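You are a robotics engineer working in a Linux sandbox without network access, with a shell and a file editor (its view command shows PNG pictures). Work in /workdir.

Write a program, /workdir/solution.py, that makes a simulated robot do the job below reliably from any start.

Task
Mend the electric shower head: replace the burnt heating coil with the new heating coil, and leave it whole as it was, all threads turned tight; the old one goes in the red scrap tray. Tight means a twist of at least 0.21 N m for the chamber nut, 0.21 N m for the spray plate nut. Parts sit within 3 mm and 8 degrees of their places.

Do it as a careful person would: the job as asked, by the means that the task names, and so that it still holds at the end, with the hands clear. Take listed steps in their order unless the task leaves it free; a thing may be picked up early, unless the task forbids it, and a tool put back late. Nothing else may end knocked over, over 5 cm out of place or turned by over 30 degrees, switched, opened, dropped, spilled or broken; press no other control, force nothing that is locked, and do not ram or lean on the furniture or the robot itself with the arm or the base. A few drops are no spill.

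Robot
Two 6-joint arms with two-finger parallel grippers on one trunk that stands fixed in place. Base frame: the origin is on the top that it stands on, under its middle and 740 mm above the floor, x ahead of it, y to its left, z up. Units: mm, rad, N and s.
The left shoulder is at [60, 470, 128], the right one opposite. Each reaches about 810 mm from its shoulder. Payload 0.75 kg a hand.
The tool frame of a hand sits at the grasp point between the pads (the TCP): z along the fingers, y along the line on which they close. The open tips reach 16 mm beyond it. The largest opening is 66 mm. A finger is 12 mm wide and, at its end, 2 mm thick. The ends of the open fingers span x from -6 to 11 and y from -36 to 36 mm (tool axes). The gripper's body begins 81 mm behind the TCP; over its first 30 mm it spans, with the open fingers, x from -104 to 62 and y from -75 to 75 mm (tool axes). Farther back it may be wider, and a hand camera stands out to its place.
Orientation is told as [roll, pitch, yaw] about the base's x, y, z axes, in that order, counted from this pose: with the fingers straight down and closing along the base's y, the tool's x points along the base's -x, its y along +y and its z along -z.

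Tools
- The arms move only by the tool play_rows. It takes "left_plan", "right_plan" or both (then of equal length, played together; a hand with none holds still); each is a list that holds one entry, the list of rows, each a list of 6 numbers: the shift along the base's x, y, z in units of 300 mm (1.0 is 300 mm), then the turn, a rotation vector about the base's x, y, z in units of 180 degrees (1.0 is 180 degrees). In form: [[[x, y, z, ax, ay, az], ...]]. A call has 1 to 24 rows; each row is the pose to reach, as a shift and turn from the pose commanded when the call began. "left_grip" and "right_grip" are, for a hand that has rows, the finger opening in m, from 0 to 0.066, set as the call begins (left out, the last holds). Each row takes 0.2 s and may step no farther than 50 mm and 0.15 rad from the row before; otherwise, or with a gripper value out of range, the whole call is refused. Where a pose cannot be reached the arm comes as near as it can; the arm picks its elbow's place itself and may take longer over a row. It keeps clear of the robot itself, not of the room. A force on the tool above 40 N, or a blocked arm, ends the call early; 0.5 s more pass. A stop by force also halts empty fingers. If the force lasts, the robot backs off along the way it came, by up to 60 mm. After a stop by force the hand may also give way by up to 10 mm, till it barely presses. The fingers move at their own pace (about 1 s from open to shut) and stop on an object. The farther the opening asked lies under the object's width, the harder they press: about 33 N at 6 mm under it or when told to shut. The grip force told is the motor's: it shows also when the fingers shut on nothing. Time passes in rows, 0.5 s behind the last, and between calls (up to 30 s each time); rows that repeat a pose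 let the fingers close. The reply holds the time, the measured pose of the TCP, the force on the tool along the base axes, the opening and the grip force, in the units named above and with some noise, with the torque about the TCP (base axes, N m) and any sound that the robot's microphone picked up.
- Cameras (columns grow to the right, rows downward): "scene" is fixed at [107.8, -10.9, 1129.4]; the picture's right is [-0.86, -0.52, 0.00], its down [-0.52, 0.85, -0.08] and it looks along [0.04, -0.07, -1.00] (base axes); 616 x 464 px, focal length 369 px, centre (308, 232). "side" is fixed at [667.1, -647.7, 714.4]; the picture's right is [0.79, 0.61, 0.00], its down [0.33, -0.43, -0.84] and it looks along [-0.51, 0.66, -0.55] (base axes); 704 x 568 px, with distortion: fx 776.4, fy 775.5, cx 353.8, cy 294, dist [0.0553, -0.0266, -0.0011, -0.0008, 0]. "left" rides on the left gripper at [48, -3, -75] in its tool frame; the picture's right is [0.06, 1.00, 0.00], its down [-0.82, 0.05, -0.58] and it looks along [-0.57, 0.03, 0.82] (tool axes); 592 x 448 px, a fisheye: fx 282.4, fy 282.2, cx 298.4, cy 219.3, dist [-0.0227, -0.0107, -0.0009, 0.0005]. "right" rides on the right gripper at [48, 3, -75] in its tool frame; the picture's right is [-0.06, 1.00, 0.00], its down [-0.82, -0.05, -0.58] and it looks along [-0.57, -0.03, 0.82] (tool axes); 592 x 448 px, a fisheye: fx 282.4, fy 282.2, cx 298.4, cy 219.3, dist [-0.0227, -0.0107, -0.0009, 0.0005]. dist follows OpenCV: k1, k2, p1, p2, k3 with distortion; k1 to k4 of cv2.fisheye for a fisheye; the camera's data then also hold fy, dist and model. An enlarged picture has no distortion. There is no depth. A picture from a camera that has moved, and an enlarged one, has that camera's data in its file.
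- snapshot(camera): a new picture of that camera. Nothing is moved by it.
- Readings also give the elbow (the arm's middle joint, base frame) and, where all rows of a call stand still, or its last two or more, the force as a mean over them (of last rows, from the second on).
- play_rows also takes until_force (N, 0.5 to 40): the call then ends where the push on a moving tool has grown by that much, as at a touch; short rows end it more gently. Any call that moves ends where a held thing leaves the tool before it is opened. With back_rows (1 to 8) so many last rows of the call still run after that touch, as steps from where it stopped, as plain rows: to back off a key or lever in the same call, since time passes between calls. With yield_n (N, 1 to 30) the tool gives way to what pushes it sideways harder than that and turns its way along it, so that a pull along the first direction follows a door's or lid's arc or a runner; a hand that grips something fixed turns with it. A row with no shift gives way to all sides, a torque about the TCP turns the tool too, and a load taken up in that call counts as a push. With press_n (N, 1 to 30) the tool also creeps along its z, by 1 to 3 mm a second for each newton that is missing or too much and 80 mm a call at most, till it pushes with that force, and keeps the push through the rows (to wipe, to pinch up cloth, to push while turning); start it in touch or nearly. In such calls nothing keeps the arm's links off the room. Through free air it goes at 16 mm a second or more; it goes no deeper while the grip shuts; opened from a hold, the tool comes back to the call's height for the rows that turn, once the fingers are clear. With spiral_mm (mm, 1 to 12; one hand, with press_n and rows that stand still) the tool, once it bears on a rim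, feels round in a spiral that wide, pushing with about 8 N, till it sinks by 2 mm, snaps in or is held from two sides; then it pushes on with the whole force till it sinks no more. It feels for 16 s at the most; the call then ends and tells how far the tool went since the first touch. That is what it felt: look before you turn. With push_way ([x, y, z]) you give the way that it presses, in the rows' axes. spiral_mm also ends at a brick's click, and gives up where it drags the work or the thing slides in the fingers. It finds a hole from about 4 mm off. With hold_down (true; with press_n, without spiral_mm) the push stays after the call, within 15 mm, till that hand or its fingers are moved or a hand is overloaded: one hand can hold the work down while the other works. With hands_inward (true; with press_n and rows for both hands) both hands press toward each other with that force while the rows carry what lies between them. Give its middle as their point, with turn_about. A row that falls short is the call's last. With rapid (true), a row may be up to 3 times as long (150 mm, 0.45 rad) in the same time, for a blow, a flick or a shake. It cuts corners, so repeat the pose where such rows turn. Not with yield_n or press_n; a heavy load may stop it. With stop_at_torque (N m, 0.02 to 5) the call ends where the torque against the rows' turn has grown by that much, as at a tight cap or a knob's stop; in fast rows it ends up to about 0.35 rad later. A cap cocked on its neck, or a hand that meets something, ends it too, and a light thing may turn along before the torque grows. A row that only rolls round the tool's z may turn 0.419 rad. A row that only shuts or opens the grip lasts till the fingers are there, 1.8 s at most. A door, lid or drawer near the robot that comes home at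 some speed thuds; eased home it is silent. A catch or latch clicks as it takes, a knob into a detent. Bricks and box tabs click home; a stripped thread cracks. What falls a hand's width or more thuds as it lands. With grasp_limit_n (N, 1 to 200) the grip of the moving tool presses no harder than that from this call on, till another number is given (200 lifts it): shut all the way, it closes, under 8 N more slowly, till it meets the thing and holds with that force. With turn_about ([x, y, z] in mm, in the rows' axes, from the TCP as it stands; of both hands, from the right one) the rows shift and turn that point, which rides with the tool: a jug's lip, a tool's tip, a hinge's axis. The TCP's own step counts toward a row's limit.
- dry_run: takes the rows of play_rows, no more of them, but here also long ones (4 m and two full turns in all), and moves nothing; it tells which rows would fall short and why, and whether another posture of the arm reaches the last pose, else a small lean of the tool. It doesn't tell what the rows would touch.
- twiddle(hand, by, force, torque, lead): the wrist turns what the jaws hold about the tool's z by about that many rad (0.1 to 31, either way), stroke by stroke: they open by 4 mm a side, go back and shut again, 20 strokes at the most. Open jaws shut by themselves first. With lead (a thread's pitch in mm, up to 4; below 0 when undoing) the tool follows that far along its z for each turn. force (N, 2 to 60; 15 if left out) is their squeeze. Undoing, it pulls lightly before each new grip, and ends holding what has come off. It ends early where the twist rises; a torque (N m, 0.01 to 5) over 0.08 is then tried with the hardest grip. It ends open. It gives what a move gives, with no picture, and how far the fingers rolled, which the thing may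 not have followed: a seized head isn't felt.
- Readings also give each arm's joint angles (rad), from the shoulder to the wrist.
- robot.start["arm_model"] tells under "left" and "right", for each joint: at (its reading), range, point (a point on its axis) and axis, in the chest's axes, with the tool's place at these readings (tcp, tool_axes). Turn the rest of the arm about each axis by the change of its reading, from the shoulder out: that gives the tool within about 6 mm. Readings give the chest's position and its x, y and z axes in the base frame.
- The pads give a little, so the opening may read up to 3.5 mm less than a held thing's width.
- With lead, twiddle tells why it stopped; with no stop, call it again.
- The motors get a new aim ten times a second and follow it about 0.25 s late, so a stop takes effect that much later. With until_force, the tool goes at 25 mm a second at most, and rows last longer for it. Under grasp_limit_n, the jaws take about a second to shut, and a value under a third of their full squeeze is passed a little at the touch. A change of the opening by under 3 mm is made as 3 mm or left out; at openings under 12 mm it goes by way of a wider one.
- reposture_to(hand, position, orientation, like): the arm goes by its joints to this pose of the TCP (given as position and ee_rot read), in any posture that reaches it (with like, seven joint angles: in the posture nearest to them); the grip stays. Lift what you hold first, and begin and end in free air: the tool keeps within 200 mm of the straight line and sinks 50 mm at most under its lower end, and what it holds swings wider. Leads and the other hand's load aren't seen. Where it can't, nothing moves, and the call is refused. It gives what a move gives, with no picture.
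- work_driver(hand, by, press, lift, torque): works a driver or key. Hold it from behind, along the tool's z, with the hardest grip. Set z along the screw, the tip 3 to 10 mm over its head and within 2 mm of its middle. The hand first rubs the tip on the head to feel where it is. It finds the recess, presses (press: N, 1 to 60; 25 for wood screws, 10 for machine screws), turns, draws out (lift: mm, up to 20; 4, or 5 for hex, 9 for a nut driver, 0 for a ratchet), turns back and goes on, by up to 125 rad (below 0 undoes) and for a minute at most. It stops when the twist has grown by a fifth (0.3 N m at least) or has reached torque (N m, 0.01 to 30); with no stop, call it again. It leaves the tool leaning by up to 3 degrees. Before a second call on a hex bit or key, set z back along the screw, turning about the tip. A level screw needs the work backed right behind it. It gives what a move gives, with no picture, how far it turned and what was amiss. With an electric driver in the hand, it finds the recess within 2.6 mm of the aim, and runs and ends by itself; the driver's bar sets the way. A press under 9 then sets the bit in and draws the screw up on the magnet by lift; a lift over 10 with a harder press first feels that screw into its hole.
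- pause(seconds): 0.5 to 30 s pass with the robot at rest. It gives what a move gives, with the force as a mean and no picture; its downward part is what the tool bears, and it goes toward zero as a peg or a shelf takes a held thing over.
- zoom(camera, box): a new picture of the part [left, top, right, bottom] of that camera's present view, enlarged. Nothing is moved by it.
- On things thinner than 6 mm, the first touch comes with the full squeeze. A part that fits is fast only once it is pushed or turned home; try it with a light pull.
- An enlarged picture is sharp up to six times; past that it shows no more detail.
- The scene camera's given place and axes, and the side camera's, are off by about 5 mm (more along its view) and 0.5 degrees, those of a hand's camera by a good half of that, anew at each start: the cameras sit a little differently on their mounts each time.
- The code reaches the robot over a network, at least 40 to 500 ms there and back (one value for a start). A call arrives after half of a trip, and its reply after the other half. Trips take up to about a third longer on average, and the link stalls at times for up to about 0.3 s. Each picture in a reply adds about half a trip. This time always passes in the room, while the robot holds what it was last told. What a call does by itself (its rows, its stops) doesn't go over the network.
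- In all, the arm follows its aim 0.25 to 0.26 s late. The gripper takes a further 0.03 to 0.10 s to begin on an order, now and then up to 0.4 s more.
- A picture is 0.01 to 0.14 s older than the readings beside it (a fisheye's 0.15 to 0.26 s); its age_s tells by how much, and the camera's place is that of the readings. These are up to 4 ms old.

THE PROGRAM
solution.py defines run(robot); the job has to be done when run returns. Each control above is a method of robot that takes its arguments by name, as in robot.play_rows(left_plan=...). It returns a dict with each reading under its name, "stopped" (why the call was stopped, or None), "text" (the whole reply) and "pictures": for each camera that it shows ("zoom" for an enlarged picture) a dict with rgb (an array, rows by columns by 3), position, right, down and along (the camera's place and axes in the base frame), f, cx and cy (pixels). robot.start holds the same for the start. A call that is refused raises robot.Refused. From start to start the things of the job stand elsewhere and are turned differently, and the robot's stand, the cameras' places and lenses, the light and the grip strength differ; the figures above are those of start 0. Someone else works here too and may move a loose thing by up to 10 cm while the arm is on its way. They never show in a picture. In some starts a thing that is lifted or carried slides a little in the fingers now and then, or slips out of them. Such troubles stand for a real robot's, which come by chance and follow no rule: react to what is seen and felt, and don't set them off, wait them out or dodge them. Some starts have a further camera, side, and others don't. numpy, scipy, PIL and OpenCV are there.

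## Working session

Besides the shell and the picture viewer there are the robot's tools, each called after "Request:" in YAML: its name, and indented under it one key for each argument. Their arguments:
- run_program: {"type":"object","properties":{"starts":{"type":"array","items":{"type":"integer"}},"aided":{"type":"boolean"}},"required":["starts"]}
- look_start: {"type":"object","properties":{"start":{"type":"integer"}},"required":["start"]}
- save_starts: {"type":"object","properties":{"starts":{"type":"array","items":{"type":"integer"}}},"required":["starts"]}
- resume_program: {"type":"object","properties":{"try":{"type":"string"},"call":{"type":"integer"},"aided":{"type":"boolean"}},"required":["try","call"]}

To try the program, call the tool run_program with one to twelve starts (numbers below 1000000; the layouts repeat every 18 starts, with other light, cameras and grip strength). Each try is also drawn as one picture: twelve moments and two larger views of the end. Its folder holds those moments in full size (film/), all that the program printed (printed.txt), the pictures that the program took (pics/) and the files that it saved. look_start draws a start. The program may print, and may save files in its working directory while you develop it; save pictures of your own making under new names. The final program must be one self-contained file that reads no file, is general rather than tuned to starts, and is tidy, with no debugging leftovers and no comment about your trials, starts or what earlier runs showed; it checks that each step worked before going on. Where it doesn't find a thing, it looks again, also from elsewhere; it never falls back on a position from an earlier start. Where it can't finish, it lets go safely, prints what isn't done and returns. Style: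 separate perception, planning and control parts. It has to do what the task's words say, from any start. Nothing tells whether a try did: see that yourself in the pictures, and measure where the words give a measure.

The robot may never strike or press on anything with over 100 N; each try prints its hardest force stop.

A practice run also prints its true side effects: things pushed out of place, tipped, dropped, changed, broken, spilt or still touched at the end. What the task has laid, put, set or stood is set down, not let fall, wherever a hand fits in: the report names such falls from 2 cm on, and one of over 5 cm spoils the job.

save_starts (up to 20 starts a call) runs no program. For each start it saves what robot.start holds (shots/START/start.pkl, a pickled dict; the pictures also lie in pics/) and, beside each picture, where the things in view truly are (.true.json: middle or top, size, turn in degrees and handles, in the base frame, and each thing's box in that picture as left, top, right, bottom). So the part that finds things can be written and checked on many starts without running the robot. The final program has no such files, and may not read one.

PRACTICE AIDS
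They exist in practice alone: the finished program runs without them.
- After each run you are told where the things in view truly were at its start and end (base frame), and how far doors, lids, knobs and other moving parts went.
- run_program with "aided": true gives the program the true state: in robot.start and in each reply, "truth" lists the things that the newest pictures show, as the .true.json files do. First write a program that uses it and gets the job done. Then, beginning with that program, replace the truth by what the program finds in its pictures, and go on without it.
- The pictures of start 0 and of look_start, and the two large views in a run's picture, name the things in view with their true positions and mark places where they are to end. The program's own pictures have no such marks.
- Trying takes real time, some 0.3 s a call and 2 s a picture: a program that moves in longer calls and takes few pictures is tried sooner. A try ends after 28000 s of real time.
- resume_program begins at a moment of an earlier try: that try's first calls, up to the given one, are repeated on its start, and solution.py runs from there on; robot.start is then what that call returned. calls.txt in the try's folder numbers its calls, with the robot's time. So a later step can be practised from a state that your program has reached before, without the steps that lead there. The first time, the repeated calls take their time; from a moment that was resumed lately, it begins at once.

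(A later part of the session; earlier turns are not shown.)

```bash
cd /workdir; cat src/15_parts.py src/60_lookout.py src/40_planning.py
```

```text
# =============================================================================
# The shower head. A part's pose is that of the middle of its top face, with z up.
# =============================================================================

@dataclass(frozen=True)
class Holes:
    """Rings of holes in a face that lies some way under a part's top."""
    rings: tuple
    counts: tuple
    width: float
    under_top: float

    @property
    def points(self):
        return np.vstack([circle(radius, -self.under_top, count) for radius, count in zip(self.rings, self.counts)])


@dataclass(frozen=True)
class Part:
    name: str
    radius: float  # at its widest
    height: float
    top: float  # height of its top in the whole head
    width: float = 0.0  # between the fingers
    hold: float = 0.0  # the TCP's height over its top
    squeeze: float = 20.0
    mouth: float = 0.0  # how far under its top the stud enters
    edges: tuple = ()  # radius and height of each circle that is seen from above
    colour: str = ""
    holes: Holes = None
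    thread: float = 0.0  # how far a nut travels on its thread, at 1 mm a turn


BODY = Part("body", 60, 52, 52, edges=((60.1, 0),))
OLD_COIL = Part("burnt coil", 19, 40, 65, 32, 7, 20, 40, ((16.9, -0.8),), "brown")
NEW_COIL = Part("new coil", 19, 40, 65, 32, 7, 20, 40, ((16.9, -0.8), (5.5, -1)), "orange")
CHAMBER = Part("chamber", 25, 50, 72, 48, 2, 20, 7, ((24.4, -1.4), (5.5, -1)), "blue")
CHAMBER_NUT = Part("chamber nut", 16, 11.5, 83.5, 30, 7, 25, 11.5, ((15.65, -0.8), (5.3, -0.7)), "brass", thread=5.3)
BOWL = Part("spreader bowl", 55, 55, 101, 27, 6.5, 25, 15, holes=Holes((34.0,), (12,), 9, 13))
PLATE = Part("spray plate", 55, 26, 116, 38, 7.5, 25, 15, holes=Holes((27.05, 35.33, 43.65), (20, 28, 36), 2.2, 11))
PLATE_NUT = Part("spray plate nut", 15, 14, 130, 28, 5, 25, 14, ((14.65, -0.8), (3.4, -0.7)), "black", thread=6)
COVERS = (PLATE_NUT, PLATE, BOWL, CHAMBER_NUT, CHAMBER)  # in the order that they come off

COIL_FLANGES = np.vstack([circle(radius, z, 32) for radius, z in ((16.7, -0.3), (16.7, -4), (19, -36), (19, -39.7))])
STUD_TIP, STUD_STEP, STUD_WIDTH = 128.0, 83.0, 6.0
STUD_END = np.vstack([circle(2.1, -0.5, 24), circle(3, -2.2, 24), circle(3, -8, 24)])
PIPE_HEIGHT, PIPE_RADIUS, PIPE_END = 30.0, 13.0, 106.0
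TRAY_HEIGHT, TRAY_FLOOR = 25.0, 4.0


# =============================================================================
# Control: looking for things, and keeping track of them
# =============================================================================

TILES, TILE_REACH = np.vstack([np.zeros(3), circle(90, 0, 6)]), 55.0  # enlarged views that cover a wider ground


class Lookout:
    """Takes the cameras to where they show a thing, and notes what they have shown."""

    def __init__(self, robot, arms):
        self.robot, self.arms = robot, arms
        self.bench = Bench()
        self.head = None  # at the stud's foot, with x along the pipe
        self.tray = None
        self.places = {}  # the pose of each part that is not on the stud

    def nearest_arm(self, point):
        return min(self.arms, key=lambda arm: radii(point - arm.shoulder))

    def obstacles(self, but):
        return [(self.tray.p, 85), *((place.p, part.radius) for part, place in self.places.items() if part is not but)]

    # --- from afar

    def scene_view(self):
        for arm in self.arms:
            arm.retire(0)
        view = View(self.robot.snapshot(camera="scene")["pictures"]["scene"])
        self.bench = Bench()
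        self.bench.take_in(view)
        return view

    def hand_views(self, arm):
        for share in (0.45, 0.75, 1.05):
            arm.retire(share * arm.facing(BENCH_MIDDLE))
            view = arm.look()
            self.bench.take_in(view)
            yield view
        arm.retire(0)

    def wide_views(self):
        """Views of the whole table, one after another for as long as more are wanted."""
        yield self.scene_view()
        for arm in self.arms:
            yield from self.hand_views(arm)

    def views_round(self, arm, point):
        """Views of a place from both sides, past what the hand holds, and then wide ones."""
        aside = np.cross(UP, heading(arm.facing(point)))
        for side in sorted((aside, -aside), key=lambda way: radii(point + way - arm.pose.p)):
            arm.travel(viewpoint(arm, point + 140 * side, 200))
            yield arm.look()
        yield from self.wide_views()

    def seek_tray(self, views):
        for view in views:
            tray = find_tray(view, BENCH_MIDDLE, BENCH_HALF)
            if tray:
                self.tray = tray
                return
        raise Trouble("the scrap tray isn't to be seen")

    def note_lost(self, part, point):
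        """A part has left the hand at a point: it is to be sought on the stud, or on the table below."""
        self.places.pop(part, None)
        if radii(point - self.head.p) > 30:
            self.places[part] = upright(point, part.height)

    def in_tray(self, part):
        return part in self.places and all(np.abs(self.tray.inverse().apply(self.places[part].p)[:2]) < [52, 37])

    # --- the head

    def calibrate(self, arm, doubt):
        """Look at the spray plate from several stances, and fit the arm's errors; tells whether they fit."""
        arm.calibration.errors = np.zeros(15)
        anchor = plate = upright(self.head.p, PLATE.top)
        sightings, misfit = [], np.inf
        for back, z, roll, pitch, lean in SURVEY_STANCES:
            arm.travel(survey_stance(arm, plate.p, back, z, pitch, lean), top=0)
            if roll:
                arm.roll(roll, hold=2)
            view = arm.look()
            found = match_holes(view, PLATE.holes, plate, 25 if sightings else 50)
            if found:
                anchor = anchor if sightings else upright(anchor.p, PLATE.top, found[0].yaw)
                sightings.append((arm.q, view, *found[1:]))
                plate, misfit = arm.calibration.fit(sightings, anchor, doubt)
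            elif not sightings:
                break
        if len(sightings) < 5 or misfit > 0.7:
            arm.calibration.errors = np.zeros(15)
            return False
        self.head = upright(plate.p, 0, self.head.yaw)
        return True

    def seek_head(self):
        """Find the head on the table; gives the arm that is nearest to it, calibrated."""
        for view in self.wide_views():
            for place in filter(self.bench.surrounds, find_heads(view, BENCH_MIDDLE, BENCH_HALF - 40)):
                self.head = upright(place, 0, find_pipe([view], place) or 0.0)
                arm = self.nearest_arm(place)
                if self.calibrate(arm, doubt=10):
                    return arm
                arm.retire(0)
        raise Trouble("the shower head isn't to be seen")

    def _note_head(self, view, point, reach):
        """Find the widest part of the head that lies open to view, so far round a point."""
        for part in (PLATE, BOWL, BODY):
            found = find_part(view, part, upright(point, part.top), reach)
            if found:
                self.head = upright(view.levelled(found.p, part.top), 0, self.head.yaw)
                return True
        return False

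    def sight_head(self, arm):
        """Note where the head stands and which way its pipe points."""
        for spin in (0, 0, 2.1, -2.1):
            beside = self.head.p + 45 * heading(self.head.yaw + spin) + 10 * heading(arm.facing(self.head.p))
            arm.travel(viewpoint(arm, beside, 210))
            grounds = [(self.head.p, 25), *((tile, TILE_REACH) for tile in self.head.p + TILES)]
            if any(self._note_head(arm.look_at(at_height(point, 80), reach + 70), point, reach)
                   for point, reach in grounds):
                pipe = find_pipe([arm.look()], self.head.p)
                if pipe is not None:
                    self.head = upright(self.head.p, 0, pipe)
                    return
        raise Trouble("the shower head isn't to be seen")

    def sight_stud(self, arm):
        """Note from close by where the stud is; gives the view."""
        for _ in range(2):
            arm.travel(arm.over(self.head.p, SIGHT_HEIGHT))
            view = arm.look_at(at_height(self.head.p, 90), 68)
            if self._note_head(view, self.head.p, 12):
                tip = find_tip(view, at_height(self.head.p, STUD_TIP))
                self.head = self.head if tip is None else upright(tip, 0, self.head.yaw)
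                return view
            self.sight_head(arm)
        raise Trouble("the stud isn't to be seen")

    # --- the parts

    def hover(self, arm, point, z):
        """Bring a hand over a place on the table: at this height, or higher if the head is near."""
        arm.travel(viewpoint(arm, point, SIGHT_HEIGHT if radii(point - self.head.p) < 120 else z))

    @staticmethod
    def _rolled_views(arm, centre, radius, rolls=(1.2, -1.2)):
        for roll in rolls:
            arm.roll(roll, hold=2)
            yield arm.look_at(centre, radius)

    def sight_on_stud(self, arm, part):
        """The pose of a part that is near its seat, or is caught on the stud's step; or None."""
        tops = sorted({part.top + 2, max(part.top + 2, STUD_STEP + part.mouth)})
        for view in chain([self.sight_stud(arm)], self._rolled_views(arm, at_height(self.head.p, 90), 68)):
            for top in tops:
                found = find_part(view, part, upright(self.head.p, top), 6, 4)
                if found:
                    self.places.pop(part, None)
                    return found
        return None

    def _guesses(self, arm, part):
        """Where a part may stand on the table: where it was left, or wherever wider looks show the like of it."""
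        if part in self.places:
            yield self.places[part]
        middle = self.places.get(part, self.head).p
        for point in (middle, *filter(self.bench.surrounds, middle + circle(140, 0, 5))):
            arm.travel(viewpoint(arm, point + 40 * heading(arm.facing(point)), 200))
            sightings = [arm.sight(part, upright(tile, part.height), TILE_REACH, 4) for tile in point + TILES]
            for found in filter(None, sightings):
                apart = all(radii(found.p - other) > 25 for other, _ in self.obstacles(part)[1:])
                if apart and self.bench.surrounds(found.p):
                    yield found

    def sight_on_table(self, arm, part):
        """The pose of a part that stands upright off the head, or None. Two views have to agree on a new place."""
        for guess in self._guesses(arm, part):
            self.hover(arm, guess.p, max(85, guess.p[2] + part.hold + 45))
            expected, radius = [self.places[part]] if part in self.places else [], part.radius + 26
            for view in chain([arm.look_at(guess.p, radius)], self._rolled_views(arm, guess.p, radius)):
                found = find_part(view, part, upright(guess.p, guess.p[2]), 18, 4)
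                if found and radii(found.p - self.head.p) > BODY.radius:
                    if any(norm(found.p - place.p) < 6 for place in expected):
                        self.places[part] = found
                        return found
                    expected.append(found)
        return None

    def locate(self, arm, part):
        """The pose of a part, on the stud or off it; it is sought first where it was left."""
        searches = [self.sight_on_stud, self.sight_on_table]
        for search in reversed(searches) if part in self.places else searches:
            found = search(arm, part)
            if found:
                return found
        raise Trouble(f"the {part.name} isn't to be seen")

    def _new_coil_guesses(self):
        if NEW_COIL in self.places:
            yield self.places[NEW_COIL].apply([0, 0, -NEW_COIL.height / 2])
        seen_before = []
        for view in self.wide_views():
            places = find_places(view, NEW_COIL, BENCH_MIDDLE, BENCH_HALF)
            for place in places:
                in_reach = 120 < radii(place - self.nearest_arm(place).shoulder) < 500
                on_table = self.bench.surrounds(place) or any(radii(place - other) < 20 for other in seen_before)
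                if in_reach and on_table and radii(place - self.head.p) > 70:
                    yield place
            seen_before += places

    def examine_new_coil(self):
        """Find the new coil on the table, standing or not; gives the arm that is over it."""
        for place in self._new_coil_guesses():
            arm = self.nearest_arm(place)
            arm.make_room()
            self.hover(arm, place, 120)
            views = list(self._rolled_views(arm, place, 60, (0.9, -0.9)))
            arm.roll(0)
            coil = fit_coil(views, place)
            if coil:
                self.places[NEW_COIL] = coil
                return arm
            arm.retire(0)
        raise Trouble("the new coil isn't to be seen")


# =============================================================================
# Planning: where things go, and how the hands stand to them
# =============================================================================

BENCH_MIDDLE, BENCH_HALF = np.array([150.0, 0.0, 0.0]), 420.0
POLE_RADIUS = 22.0  # the robot's camera pole, at the origin
HAND_BALLS, HAND_BALL_RADIUS = np.array([[0, -50, -96], [0, 50, -96], [-82, 0, -115], [48, 0, -75]]), 32.0
SIGHT_HEIGHT, TRAVEL_HEIGHT = 168.0, 190.0

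# Back from the stud, height, roll, pitch and sideways lean of each look that calibrates an arm
SURVEY_STANCES = ((20, 190, 0, 0, 0), (0, 170, 2.2, 0, 0), (0, 170, -2.2, 0, 0), (0, 175, 0, 0.3, 0),
                  (20, 175, 0, -0.2, 0), (0, 175, 0, 0, 0.3), (0, 175, 0, 0, -0.2))


class Bench:
    """A map of where the table top is bare."""

    STEP = 4.0

    def __init__(self):
        self.points = square(BENCH_HALF, self.STEP) + BENCH_MIDDLE
        self.bare = np.zeros(self.points.shape[:2], bool)

    def take_in(self, view):
        seen_steeply = radii(self.points - view.pose.p) < 0.65 * view.pose.p[2]
        self.bare |= bare_table(view, self.points, self.STEP) & seen_steeply

    def _at(self, layer, points):
        cells = np.moveaxis((points - self.points[0, 0])[..., 1::-1], -1, 0) / self.STEP
        return ndimage.map_coordinates(layer.astype(float), cells, order=0)

    def surrounds(self, point):
        """Whether bare table lies on all sides of a point, as it doesn't for the floor or the leaflet's pictures."""
        spokes = np.array([circle(radius, 0, 72) for radius in range(30, 161, 10)]) + point
        bare = np.nonzero(self._at(self.bare, spokes).sum(0) >= 2)[0] * 5
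        return len(bare) > 0 and np.diff(bare, append=bare[0] + 360).max() < 140

    def _depth_in(self, layer):
        return ndimage.distance_transform_edt(np.pad(layer, 1))[1:-1, 1:-1] * self.STEP

    def free_spot(self, arm, radius, near, head, obstacles, span):
        """A bare spot in easy reach, clear of the head and the obstacles (point, radius). It lies well inside the
        table's edges if it can, and where the hand, which spans so far sideways, keeps off all that may be tall."""
        room = self._depth_in(self.bare)
        low_ground = self._depth_in(ndimage.binary_fill_holes(self.bare) & (radii(self.points - head) > BODY.radius))
        offsets = self.points - at_height(arm.shoulder, 0)
        reach = radii(offsets)
        outward = offsets / np.maximum(reach, 1)[..., None]
        free = (room > radius + 12) & (reach > 190) & (reach < 430) & (radii(self.points) > 180)
        for point, size in ((head, 95), *obstacles):
            free &= radii(self.points - point) > max(radius, 40) + max(size, 40) + 12
        cost = radii(self.points - near) + 2 * np.maximum(60 - low_ground, 0)
        sideways = np.arange(80, span + 1, 55)
        for ahead, aside in ((110, 0), *((0, aside) for aside in (*sideways, *-sideways))):
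            under_hand = self.points + ahead * outward + aside * np.cross(UP, outward)
            for layer, weight in ((room, 1), (low_ground, 2)):
                cost += weight * np.maximum(30 - self._at(layer, under_hand), 0)
        require(free.any(), "there is no free spot on the table")
        return self.points[free][cost[free].argmin()]


def pole_gap(tool):
    return radii(tool.apply(HAND_BALLS)).min() - POLE_RADIUS - HAND_BALL_RADIUS


def passing_height(part):
    """The TCP's height at which a held part passes over the stud."""
    return STUD_TIP + part.height + part.hold + 14


def viewpoint(arm, point, z):
    """The hand upright at a height, as near over a point as the pole and the arm's length let it."""
    point = heading(bearing(point)) * max(radii(point), 150)
    reach = np.clip(radii(point - arm.shoulder), 150, np.sqrt(588 ** 2 - (z + 72) ** 2))
    return arm.over(arm.shoulder + reach * heading(arm.facing(point)), z)


def survey_stance(arm, stud, back, z, pitch, lean):
    outward = heading(arm.facing(stud))
    place = viewpoint(arm, stud - back * outward, max(z, 220)).p
    away_from_pole = -np.sign(arm.shoulder[1])
    return Pose(at_height(place, z), turn(outward * lean * away_from_pole) @ arm.over(place, z, pitch=pitch).R)


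def work_site(home, holder):
    """Where the head (stud and pipe) is to stand: between the arms, with its pipe toward the one that holds it."""
    stud = np.array([np.clip(home.p[0], 160, 195), -10 * np.sign(holder.shoulder[1]), 0])
    return upright(stud, 0, holder.facing(stud) + np.pi)


def holder_lane(site):
    """The ground (point, radius) that the holding hand needs, from the head to its wrist."""
    return [(site.p, 95), *((site.apply([along, across, 0]), 45) for along in (115, 165) for across in (-35, 35))]


def pipe_grip(arm, head):
    return arm.over(head.apply([96, 0, 0]), PIPE_HEIGHT + 6, pitch=np.radians(60))


def stud_grip(arm, head):
    return arm.over(head.p - 6 * heading(arm.facing(head.p)), STUD_TIP - 11, pitch=np.radians(82))


def plan_arc(shoulder, start, goal):
    """Poses from start to goal that swing about the shoulder at the shorter reach of the two."""
    inner = min((start, goal), key=lambda pose: radii(pose.p - shoulder))
    first, last, own = (bearing(pose.p - shoulder) for pose in (start, goal, inner))
    if abs(last - first) < 0.15:
        return [goal]
    swings = [Pose(shoulder, turn(UP * (facing - own))) * Pose(-shoulder)
              for facing in np.linspace(first, last, 2 + int(abs(last - first) / 0.25))]
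    arc = [swing * inner for swing in swings]
    return arc if inner is goal else [*arc[1:], goal]


def plan_carry(arm, start, goal, z):
    """Tool poses that take the head by its middle round the pole, and turn it on the way."""
    twist, sweep = wrap(goal.yaw - start.yaw), wrap(bearing(goal.p) - bearing(start.p))
    even_roll = (arm.facing(goal.p) - arm.facing(start.p) - twist) / 2

    def way(roll):
        return [Pose(at_height(heading(bearing(start.p) + share * sweep)
                               * ((1 - share) * radii(start.p) + share * radii(goal.p)), z),
                     turn(UP * twist * share) @ arm.over(start.p, z, roll).R) for share in np.linspace(0, 1, 7)]

    return max((way(even_roll + extra) for extra in (0, 0.4, -0.4, 0.8, -0.8)),
               key=lambda poses: min(25, *map(pole_gap, poses)))


def way_to(grip, distance=32):
    """The last stretch to a tool pose, along the fingers."""
    return grip.shifted(-distance * grip.axis), grip


def plan_grips(arm, part, place):
    """Tool poses that hold a part by its top, the handiest first."""
    for roll in (0, 0.8, -0.8, 1.6, -1.6):
        yield Pose(place.apply(UP * part.hold), turn_onto(UP, place.axis) @ arm.over(place.p, 0, roll).R)


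def plan_coil_turns(arm, coil, spot):
    """Grips on the new coil, each with the tool's axes that leave it upright at a spot, or a stage nearer to that.
    A lying coil is first laid across the arm; from there the hand can tip it up by leaning over sideways."""
    if coil.tilt < 0.8:
        yield from ((grip, arm.over(spot, 0).R) for grip in plan_grips(arm, NEW_COIL, coil))
        return
    middle = coil.apply([0, 0, -0.42 * NEW_COIL.height]) + 3 * UP
    outward = heading(arm.facing(middle))
    lengthwise = unit(at_height(coil.axis, 0)) if coil.tilt < 2.7 else np.cross(UP, outward)
    hinge = np.cross(lengthwise, UP)
    if abs(hinge @ outward) > 0.93 and (radii(middle - spot) < 40 or coil.tilt >= 2.7):
        across = tool_axes(bearing(-lengthwise))
        yield Pose(middle, turn(-0.78 * hinge) @ across), turn(0.64 * hinge) @ across
    roll = wrap(bearing(lengthwise) - bearing(outward), np.pi)
    for askew, lean in product((0, 0.2, 0.45), (0, 0.3, -0.3, 0.55, -0.55)):  # the fingers straighten it as they shut
        leaning = Pose(np.zeros(3), turn([0, lean, 0]))
        yield (arm.over(middle, middle[2], roll - np.clip(roll, -askew, askew)) * leaning,
               (arm.over(spot, 0, np.copysign(np.pi / 2, roll)) * leaning).R)


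def plan_coil_moves(arm, coil, spot):
    """Pairs of tool poses at which to take the new coil and to set it down, the handiest first."""
    for grip, axes in plan_coil_turns(arm, coil, spot):
        lowest = (Pose(np.zeros(3), axes) * grip.inverse() * coil).apply(COIL_FLANGES)[:, 2].min()
        yield grip, Pose(at_height(spot, -lowest), axes)
```

```bash
cd /workdir; cat src/50_arm.py src/30_calibration.py
```

```text
# =============================================================================
# Control: one arm
# =============================================================================

OPEN, FULL_SQUEEZE = 66.0, 200.0
LATTICE = np.mgrid[-1:1:13j, -1:1:13j, -1:1:13j].reshape(3, -1).T


class Arm:
    """Moves a hand to true poses, allowing for the calibration and for the joints' friction."""

    # Reading less aim of each joint after it has moved forward, and backward; refined as the arm works.
    SLACK = np.array([[-2, 4, 4, -2, -6, -2], [2, 21, 18, 2, 1, 2]]) / 1000
    SLACK_DRIFT = np.array([18, 25, 20, 10, 12, 12]) / 1000
    STIFFNESS = np.array([43, 175, 175, 10, 37, 9]) * 1e3  # N mm / rad
    REST = 4  # rows that the joints need to creep to their place

    def __init__(self, robot, side):
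        start = robot.start
        self.robot, self.side = robot, side
        self.kinematics = Kinematics(start["arm_model"][side], np.array(start["chest position"]))
        self.shoulder = self.kinematics.points[1]
        self.lens = View(start["pictures"][side])
        self.calibration = Calibration(self.kinematics, self.kinematics.home.inverse() * self.lens.pose)
        self.slack, self.heard = self.SLACK.copy(), ""
        self.load = self.grasp = None  # the part in the hand, and its pose in the tool's frame
        self.other = None
        self._read(start)
        self.aim, self.aim_exact = self.q - self.slack.mean(0), False

    def _ask(self, control, **arguments):
        try:
            return getattr(self.robot, control)(**arguments)
        except self.robot.Refused as refusal:
            raise Trouble(f"the robot refuses: {refusal}") from refusal

    def _read(self, reply):
        roll, pitch, yaw = reply[self.side + "_ee_rot"]
        told = Pose(reply[self.side + "_position"],
                    turn([0, 0, yaw]) @ turn([0, pitch, 0]) @ turn([roll, 0, 0]) @ FINGERS_DOWN)
        self.q = self._joints_at(told, self.kinematics.angles(reply[self.side + "_joint angles"]))
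        self.width = reply[self.side + "_width"]
        self.twist = float(np.dot(reply[self.side + "_ft_torque"], told.axis))
        self.stopped = reply.get("stopped") or ("out of reach" if "out of reach" in reply.get("text", "") else "")
        self.heard += str(reply.get("heard", ""))

    def _joints_at(self, told, seed):
        q = self.kinematics.inverse(told, seed)
        return q if q is not None and np.abs(q - seed).max() < 0.08 else seed

    # --- poses

    @property
    def pose(self):
        return self.calibration.tool(self.q)

    @property
    def pitch(self):
        return angle_between(self.pose.axis, -UP)

    def facing(self, point):
        """The yaw at which the hand faces away from its shoulder."""
        return bearing(point - self.shoulder)

    def over(self, point, z, roll=0.0, pitch=0.0):
        """The hand over a point, facing away from its shoulder, then rolled anticlockwise from above."""
        return Pose(at_height(point, z), tool_axes(self.facing(point), pitch, -roll))

    def plumb(self, point):
        """The hand at a point, fingers straight down, and rolled as it is now."""
        return Pose(point, turn_onto(self.pose.axis, -UP) @ self.pose.R)

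    def posture(self, goal, wrist):
        """Joint readings for a pose, with the wrist bent down (1) or up (-1)."""
        q = self.calibration.joints(goal, np.array([self.facing(goal.p), -0.2, 2.0, 0, 0.9 * wrist, 0]))
        require(self.kinematics.allows(q) and abs(q[3]) < 1.5, f"the {self.side} hand can't reach {goal.p.round()}")
        return q

    # --- pictures

    def look(self, box=None):
        """A picture of the hand's camera, or of a part of it enlarged, with the camera's true pose."""
        if box is None:
            view = View(self._ask("snapshot", camera=self.side)["pictures"][self.side])
        else:
            view = View(self._ask("zoom", camera=self.side, box=box)["pictures"]["zoom"])
        self.q = self._joints_at(view.pose * self.calibration.told_mount.inverse(), self.q)
        view.pose = self.pose * self.calibration.mount
        return view

    def look_at(self, centre, radius):
        """An enlarged picture of a ball."""
        self.lens.pose = self.pose * self.calibration.mount
        return self.look(self.lens.box_round(centre, radius))

    def sight(self, part, guess, reach, rise=0.0, tilt=0.005):
        return find_part(self.look_at(guess.p, part.radius + reach + 8), part, guess, reach, rise, tilt)

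    # --- rows

    def _in_rows(self, aims):
        """The aims, with more between them where a step is too long for one row."""
        rows = []
        for before, after in zip([self.aim, *aims], aims):
            here, there = self.kinematics.forward(before), self.kinematics.forward(after)
            longest_turn = 0.41 if np.array_equal(before[:5], after[:5]) else 0.14
            count = max(norm(there.p - here.p) / 45, norm(turn_vector(there.R @ here.R.T)) / longest_turn, 1)
            rows += list(np.linspace(before, after, int(np.ceil(count)) + 1)[1:])
        return rows

    def _as_plan(self, aims):
        origin = self.kinematics.forward(self.aim)
        rows = [np.r_[(pose.p - origin.p) / 300, turn_vector(pose.R @ origin.R.T) / np.pi].tolist()
                for pose in map(self.kinematics.forward, aims)]
        return {self.side + "_plan": [rows]}

    def can_reach(self, *way):
        """Whether the hand can go through these poses, and a little round the last, without meeting the robot."""
        aims = [self.q]
        for pose in (*way, *map(way[-1].shifted, circle(7, -3, 6))):
            aims.append(self.calibration.joints(pose, aims[-1]))
            if not self.kinematics.allows(aims[-1]):
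                return False
        return "fall short" not in self._ask("dry_run", **self._as_plan(aims[1:]))["text"]

    def play(self, aims, grip=None, **options):
        """Play joint aims as rows; tells whether all of them ran."""
        aims = self._in_rows(aims)
        if grip is not None:
            options[self.side + "_grip"] = float(np.clip(grip, 0, OPEN)) / 1000
        for first in range(0, len(aims), 24):
            batch = aims[first:first + 24]
            self._read(self._ask("play_rows", **self._as_plan(batch), **options))
            if self.stopped:
                self.aim = self.q - self.slack.mean(0) if "torque" in self.stopped else self.q
                self.aim_exact = False
                return False
            self.aim = batch[-1]
        return True

    def restate_aim(self):
        """Give the aim as a pose of its own: rows count from the last command, which a stop leaves unknown."""
        pose = self.kinematics.forward(self.aim)
        R = pose.R @ FINGERS_DOWN
        angles = np.array([np.arctan2(R[2, 1], R[2, 2]), -np.arcsin(R[2, 0]), np.arctan2(R[1, 0], R[0, 0])])
        self.aim_exact = True
        with suppress(Trouble):
            self._read(self._ask("reposture_to", hand=self.side, position=pose.p.tolist(), orientation=angles.tolist(),
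                                 like=np.insert(self.aim * self.kinematics.signs, 2, 0).tolist()))

    def _learn_slack(self, ways, origin):
        """Take in how far the joints trail after they were driven forward (1), backward (-1) or not (0).
        What is known of the other way holds only near the same posture."""
        trail, (low, high) = self.q - self.aim, self.slack
        near = np.abs(self.q - origin)[:3].max() < 0.12
        least, most = np.outer((0.6, 2.2) if near else (1, 1), self.SLACK[1] - self.SLACK[0])
        low = np.where(ways > 0, trail, np.clip(low, trail - most, trail - least * (ways < 0)))
        high = np.where(ways < 0, trail, np.clip(high, trail + least * (ways > 0), trail + most))
        self.slack = np.clip([low, high], self.SLACK - self.SLACK_DRIFT, self.SLACK + self.SLACK_DRIFT)

    # --- moves

    def _follow(self, path, grip=None, rest=False, touching=False):
        """Run along joint readings, each joint's aim leading it by its slack."""
        trail, aims = path[0] - self.aim, []
        for before, after in zip(path, path[1:]):
            trail = np.clip(trail - 6 * (after - before), *self.slack)
            aims.append(after - trail)
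        done = self.play(aims + aims[-1:] * (self.REST * rest), grip)
        require(done or touching, f"the {self.side} hand was stopped: {self.stopped}")
        if rest and not touching:
            ways = (trail <= self.slack[0]) * 1 - (trail >= self.slack[1])
            self._learn_slack(np.where(np.abs(path[-1] - path[max(-4, -len(path))]) > 0.006, ways, 0), path[0])

    def move(self, *poses, pace=25.0, **options):
        """Go along straight lines through the poses, pace mm a row."""
        origin, path = self.pose, [self.q]
        for goal in poses:
            swing = norm(turn_vector(goal.R @ origin.R.T))
            count = int(np.ceil(max(norm(goal.p - origin.p) / pace, swing / min(0.11, pace / 80), 1)))
            for k in range(1, count + 1):
                q = self.calibration.joints(origin.towards(goal, k / count), path[-1])
                require(self.kinematics.allows(q, -0.04) and np.abs(q - path[-1]).max() < 0.6,
                        f"the {self.side} hand can't reach {goal.p.round()}")
                path.append(q)
            origin = goal
        self._follow(path, **options)

    def swing(self, q):
        """Go by the joints to these readings."""
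        here, there = self.pose, self.calibration.tool(q)
        step = 1 / max(norm(there.p - here.p) / 28, norm(turn_vector(there.R @ here.R.T)) / 0.1,
                       np.abs(q - self.q)[:5].max() / 0.11, 1)
        straight_wrist = self.q[4] / (self.q[4] - q[4]) if self.q[4] * q[4] < 0 else 0  # no row may end there
        shares = [0, *np.arange((straight_wrist + step / 2) % step, 1, step), 1]
        self._follow([self.q + share * (q - self.q) for share in shares])

    def roll(self, to, step=0.4, wait=0, hold=0, **options):
        """Turn the last joint alone to an aim, with so many still rows before and after."""
        count = max(1, int(np.ceil(abs(to - self.aim[5]) / step)))
        angles = [*[self.aim[5]] * wait, *np.linspace(self.aim[5], to, count + 1)[1:], *[to] * hold]
        return self.play([np.r_[self.aim[:5], angle] for angle in angles], **options)

    def nudge(self, goal, point=np.zeros(3), height_weight=0.5, touching=False):
        """A small, exact step of a point of the tool. The aim is only shifted: the arm takes turns inexactly."""
        pose, jacobian = self.kinematics.jacobian(self.q + self.calibration.errors[:6])
        levers = jacobian[:3] + np.cross(jacobian[3:].T, pose.R @ point).T
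        per_shift = np.linalg.inv(jacobian)[:, :3]
        miss = goal.apply(point) - self.pose.apply(point)
        lean = turn_vector(turn_onto(pose.axis, goal.axis))
        across_tool = np.eye(3) - np.outer(pose.axis, pose.axis)
        shift = miss
        for spread in (9.0, 3.0, 1.0, 0.3):
            shifts = shift + spread * LATTICE
            aims = self.aim + shifts @ per_shift.T
            steps = np.clip(self.q, aims + self.slack[0], aims + self.slack[1]) - self.q
            cost = ((((steps @ levers.T - miss) * [1, 1, height_weight]) ** 2).sum(1)
                    + (((steps @ jacobian[3:].T @ across_tool - lean) * 20) ** 2).sum(1) + 1e-3 * (shifts ** 2).sum(1))
            shift = shifts[cost.argmin()]
        aim = self._joints_at(self.kinematics.forward(self.aim).shifted(shift), self.aim + per_shift @ shift)
        before = self.q
        require(self.play([aim] * (1 + self.REST)), f"the {self.side} hand was stopped: {self.stopped}")
        if not touching:
            self._learn_slack(np.where(np.abs(self.q - before) > 0.002, np.sign(self.q - before), 0), before)

    def settle(self, goal, across=0.8, height=1.3, tries=5, point=np.zeros(3)):
        """Correct the pose until a point of the tool is where the goal has it, or nearly."""
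        for _ in range(tries):
            miss = goal.apply(point) - self.pose.apply(point)
            if norm(miss) > 8 or angle_between(self.pose.axis, goal.axis) > 0.025:
                self.move(goal, pace=8, rest=True)
            elif radii(miss) > across or abs(miss[2]) > height:
                self.nudge(goal, point, across / height)
            else:
                break

    def reach(self, *way, **tolerances):
        """Go the last short way to a pose, exactly."""
        self.move(*way, pace=8, rest=True)
        self.settle(way[-1], **tolerances)
        require(norm(way[-1].p - self.pose.p) < 5, f"something is in the {self.side} hand's way")

    def rise(self, z, pace=12):
        if self.pose.p[2] < z - 4:
            self.move(Pose(at_height(self.pose.p, z), self.pose.R), pace=pace)

    def travel(self, goal, top=TRAVEL_HEIGHT):
        """Go up to a height, across, and down to the goal. An empty hand opens on the way."""
        turned = norm(turn_vector(goal.R @ self.pose.R.T)) > 0.1
        if norm(goal.p - self.pose.p) < 4 and not turned and self.aim_exact:
            return
        if radii(goal.p - self.pose.p) < 25 and not turned:
            top = goal.p[2]
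        self.rise(top)
        if not self.aim_exact:
            self.restate_aim()
        if abs(self.aim[5]) > 1.7:
            self.roll(0)
        above = Pose(at_height(goal.p, max(top, goal.p[2])), goal.R)
        descends = above.p[2] > goal.p[2] + 1
        self.move(*plan_arc(self.shoulder, self.pose, above), pace=30, rest=not descends,
                  grip=None if self.load else OPEN)
        if descends:
            self.move(goal, pace=12, rest=True)

    def _folded(self, facing):
        return self.over(self.shoulder + 240 * heading(facing), 320)

    def retire(self, facing):
        """Draw the arm back and up, out of the way, to face one way."""
        if self.q[4] < 0.15:
            present = self.facing(self.pose.p)
            self.swing(self.posture(self.over(self.pose.p - 20 * heading(present), self.pose.p[2] + 72,
                                              pitch=self.pitch), -1))
            self.swing(self.posture(self._folded(present), 1))
        self.travel(self._folded(facing))

    def make_room(self):
        """Have the other arm let go and draw back."""
        self.other.let_go()
        self.other.retire(0)

    def reach_from_side(self, goal):
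        """Go to a pose with the fingers raised well forward, which takes the wrist over to its other side."""
        facing = self.facing(goal.p)
        self.retire(facing)
        self.swing(self.posture(goal.shifted(72 * UP - 20 * heading(facing)), -1))
        self.move(goal.shifted(28 * UP), pace=12, rest=True)
        self.reach(goal, across=1.5, height=2, tries=3)

    def bear_down(self, force, start=None):
        """Press straight down (pull up, if negative) with about this force, from these readings."""
        q = self.q if start is None else start
        aim = q - self.slack.mean(0) - self.kinematics.jacobian(q)[1][2] * force / self.STIFFNESS
        aim[[0, 3, 5]] = self.aim[[0, 3, 5]]
        count = 2 + int(norm(self.kinematics.forward(aim).p - self.kinematics.forward(self.aim).p) / 10)
        return self.play([*np.linspace(self.aim, aim, count + 1)[1:], aim])

    def lower(self, z):
        """Go straight down to a height, or until something is in the way."""
        start = self.pose
        for height in np.linspace(start.p[2], z, 2 + int(max(start.p[2] - z, 0) / 8))[1:]:
            self.move(Pose(at_height(start.p, height), start.R), pace=4, touching=True)
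            if self.stopped or self.pose.p[2] > height + 8:
                break

    # --- fingers

    def grip(self, opening, **options):
        """Set the fingers' opening with the hand at rest."""
        self.play([self.aim], opening, **options)
        for _ in range(4):
            before = self.width
            if abs(before - opening) < 1.5:
                break
            self.play([self.aim] * 2)
            if abs(self.width - before) < 0.3:
                break

    def holds(self, width):
        return abs(self.width - width) < min(5.5, width / 2)

    def clasp(self, width, squeeze=FULL_SQUEEZE):
        self.grip(0, grasp_limit_n=float(squeeze))
        require(self.holds(width), f"the {self.side} hand has missed its grip")

    def take(self, part, place, way=None):
        """Grip a part that has this pose: from straight above, unless a way for the tool is given."""
        if way is None:
            ways = map(way_to, plan_grips(self, part, upright(place.p, place.p[2])))
            way = next((way for way in ways if self.can_reach(*way)), None)
            require(way, f"the {self.side} hand can't get at the {part.name}")
        self.reach(*way)
        self.clasp(part.width, part.squeeze)
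        self.load, self.grasp = part, self.pose.inverse() * place

    def check_load(self):
        require(self.holds(self.load.width), f"the {self.load.name} has slipped out")

    def let_go(self):
        self.load = None
        if self.width < OPEN - 2:
            self.grip(OPEN)


class Calibration:
    """How an arm truly stands: joint offsets, shift of its foot, and its camera's seat on the hand."""

    SPREAD = np.r_[0.03, 0.008, 0.008, 0.05, 0.05, 0.04, [2.5] * 3, [0.006] * 3, [3.0] * 3]

    def __init__(self, kinematics, mount):
        self.kinematics, self.told_mount = kinematics, mount
        self.errors = np.zeros(15)

    @property
    def mount(self):
        return Pose(self.told_mount.p + self.errors[12:], turn(self.errors[9:12]) @ self.told_mount.R)

    def tool(self, q):
        """The tool's true pose at these readings."""
        return self.kinematics.forward(q + self.errors[:6]).shifted(self.errors[6:9])

    def joints(self, tool, seed):
        """The readings at which the tool truly has this pose, or None."""
        q = self.kinematics.inverse(tool.shifted(-self.errors[6:9]), seed + self.errors[:6])
        return None if q is None else q - self.errors[:6]

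    def fit(self, sightings, plate, doubt):
        """Fit the errors to sightings (readings, view, holes, pixels) of the level spray plate, whose place is known
        to within some doubt. Gives the plate's pose and the worst view's misfit in mm."""

        def plate_at(x):
            return upright(plate.p[:2] + x[15:17], PLATE.top, plate.yaw + x[17])

        def misfits(x):
            self.errors = x[:15]
            for q, view, points, pixels in sightings:
                local = ((self.tool(q) * self.mount).inverse() * plate_at(x)).apply(points)
                yield (view.project_local(local) - pixels).ravel() * norm(local.mean(0)) / view.focal[0]

        spread = np.r_[self.SPREAD, doubt, doubt, 0.3]
        best = least_squares(lambda x: np.concatenate([0.5 * x / spread, *misfits(x)]),
                             np.r_[self.errors, 0, 0, 0], x_scale=spread, max_nfev=20).x
        return plate_at(best), max(float(np.sqrt(np.mean(miss ** 2))) for miss in misfits(best))
```

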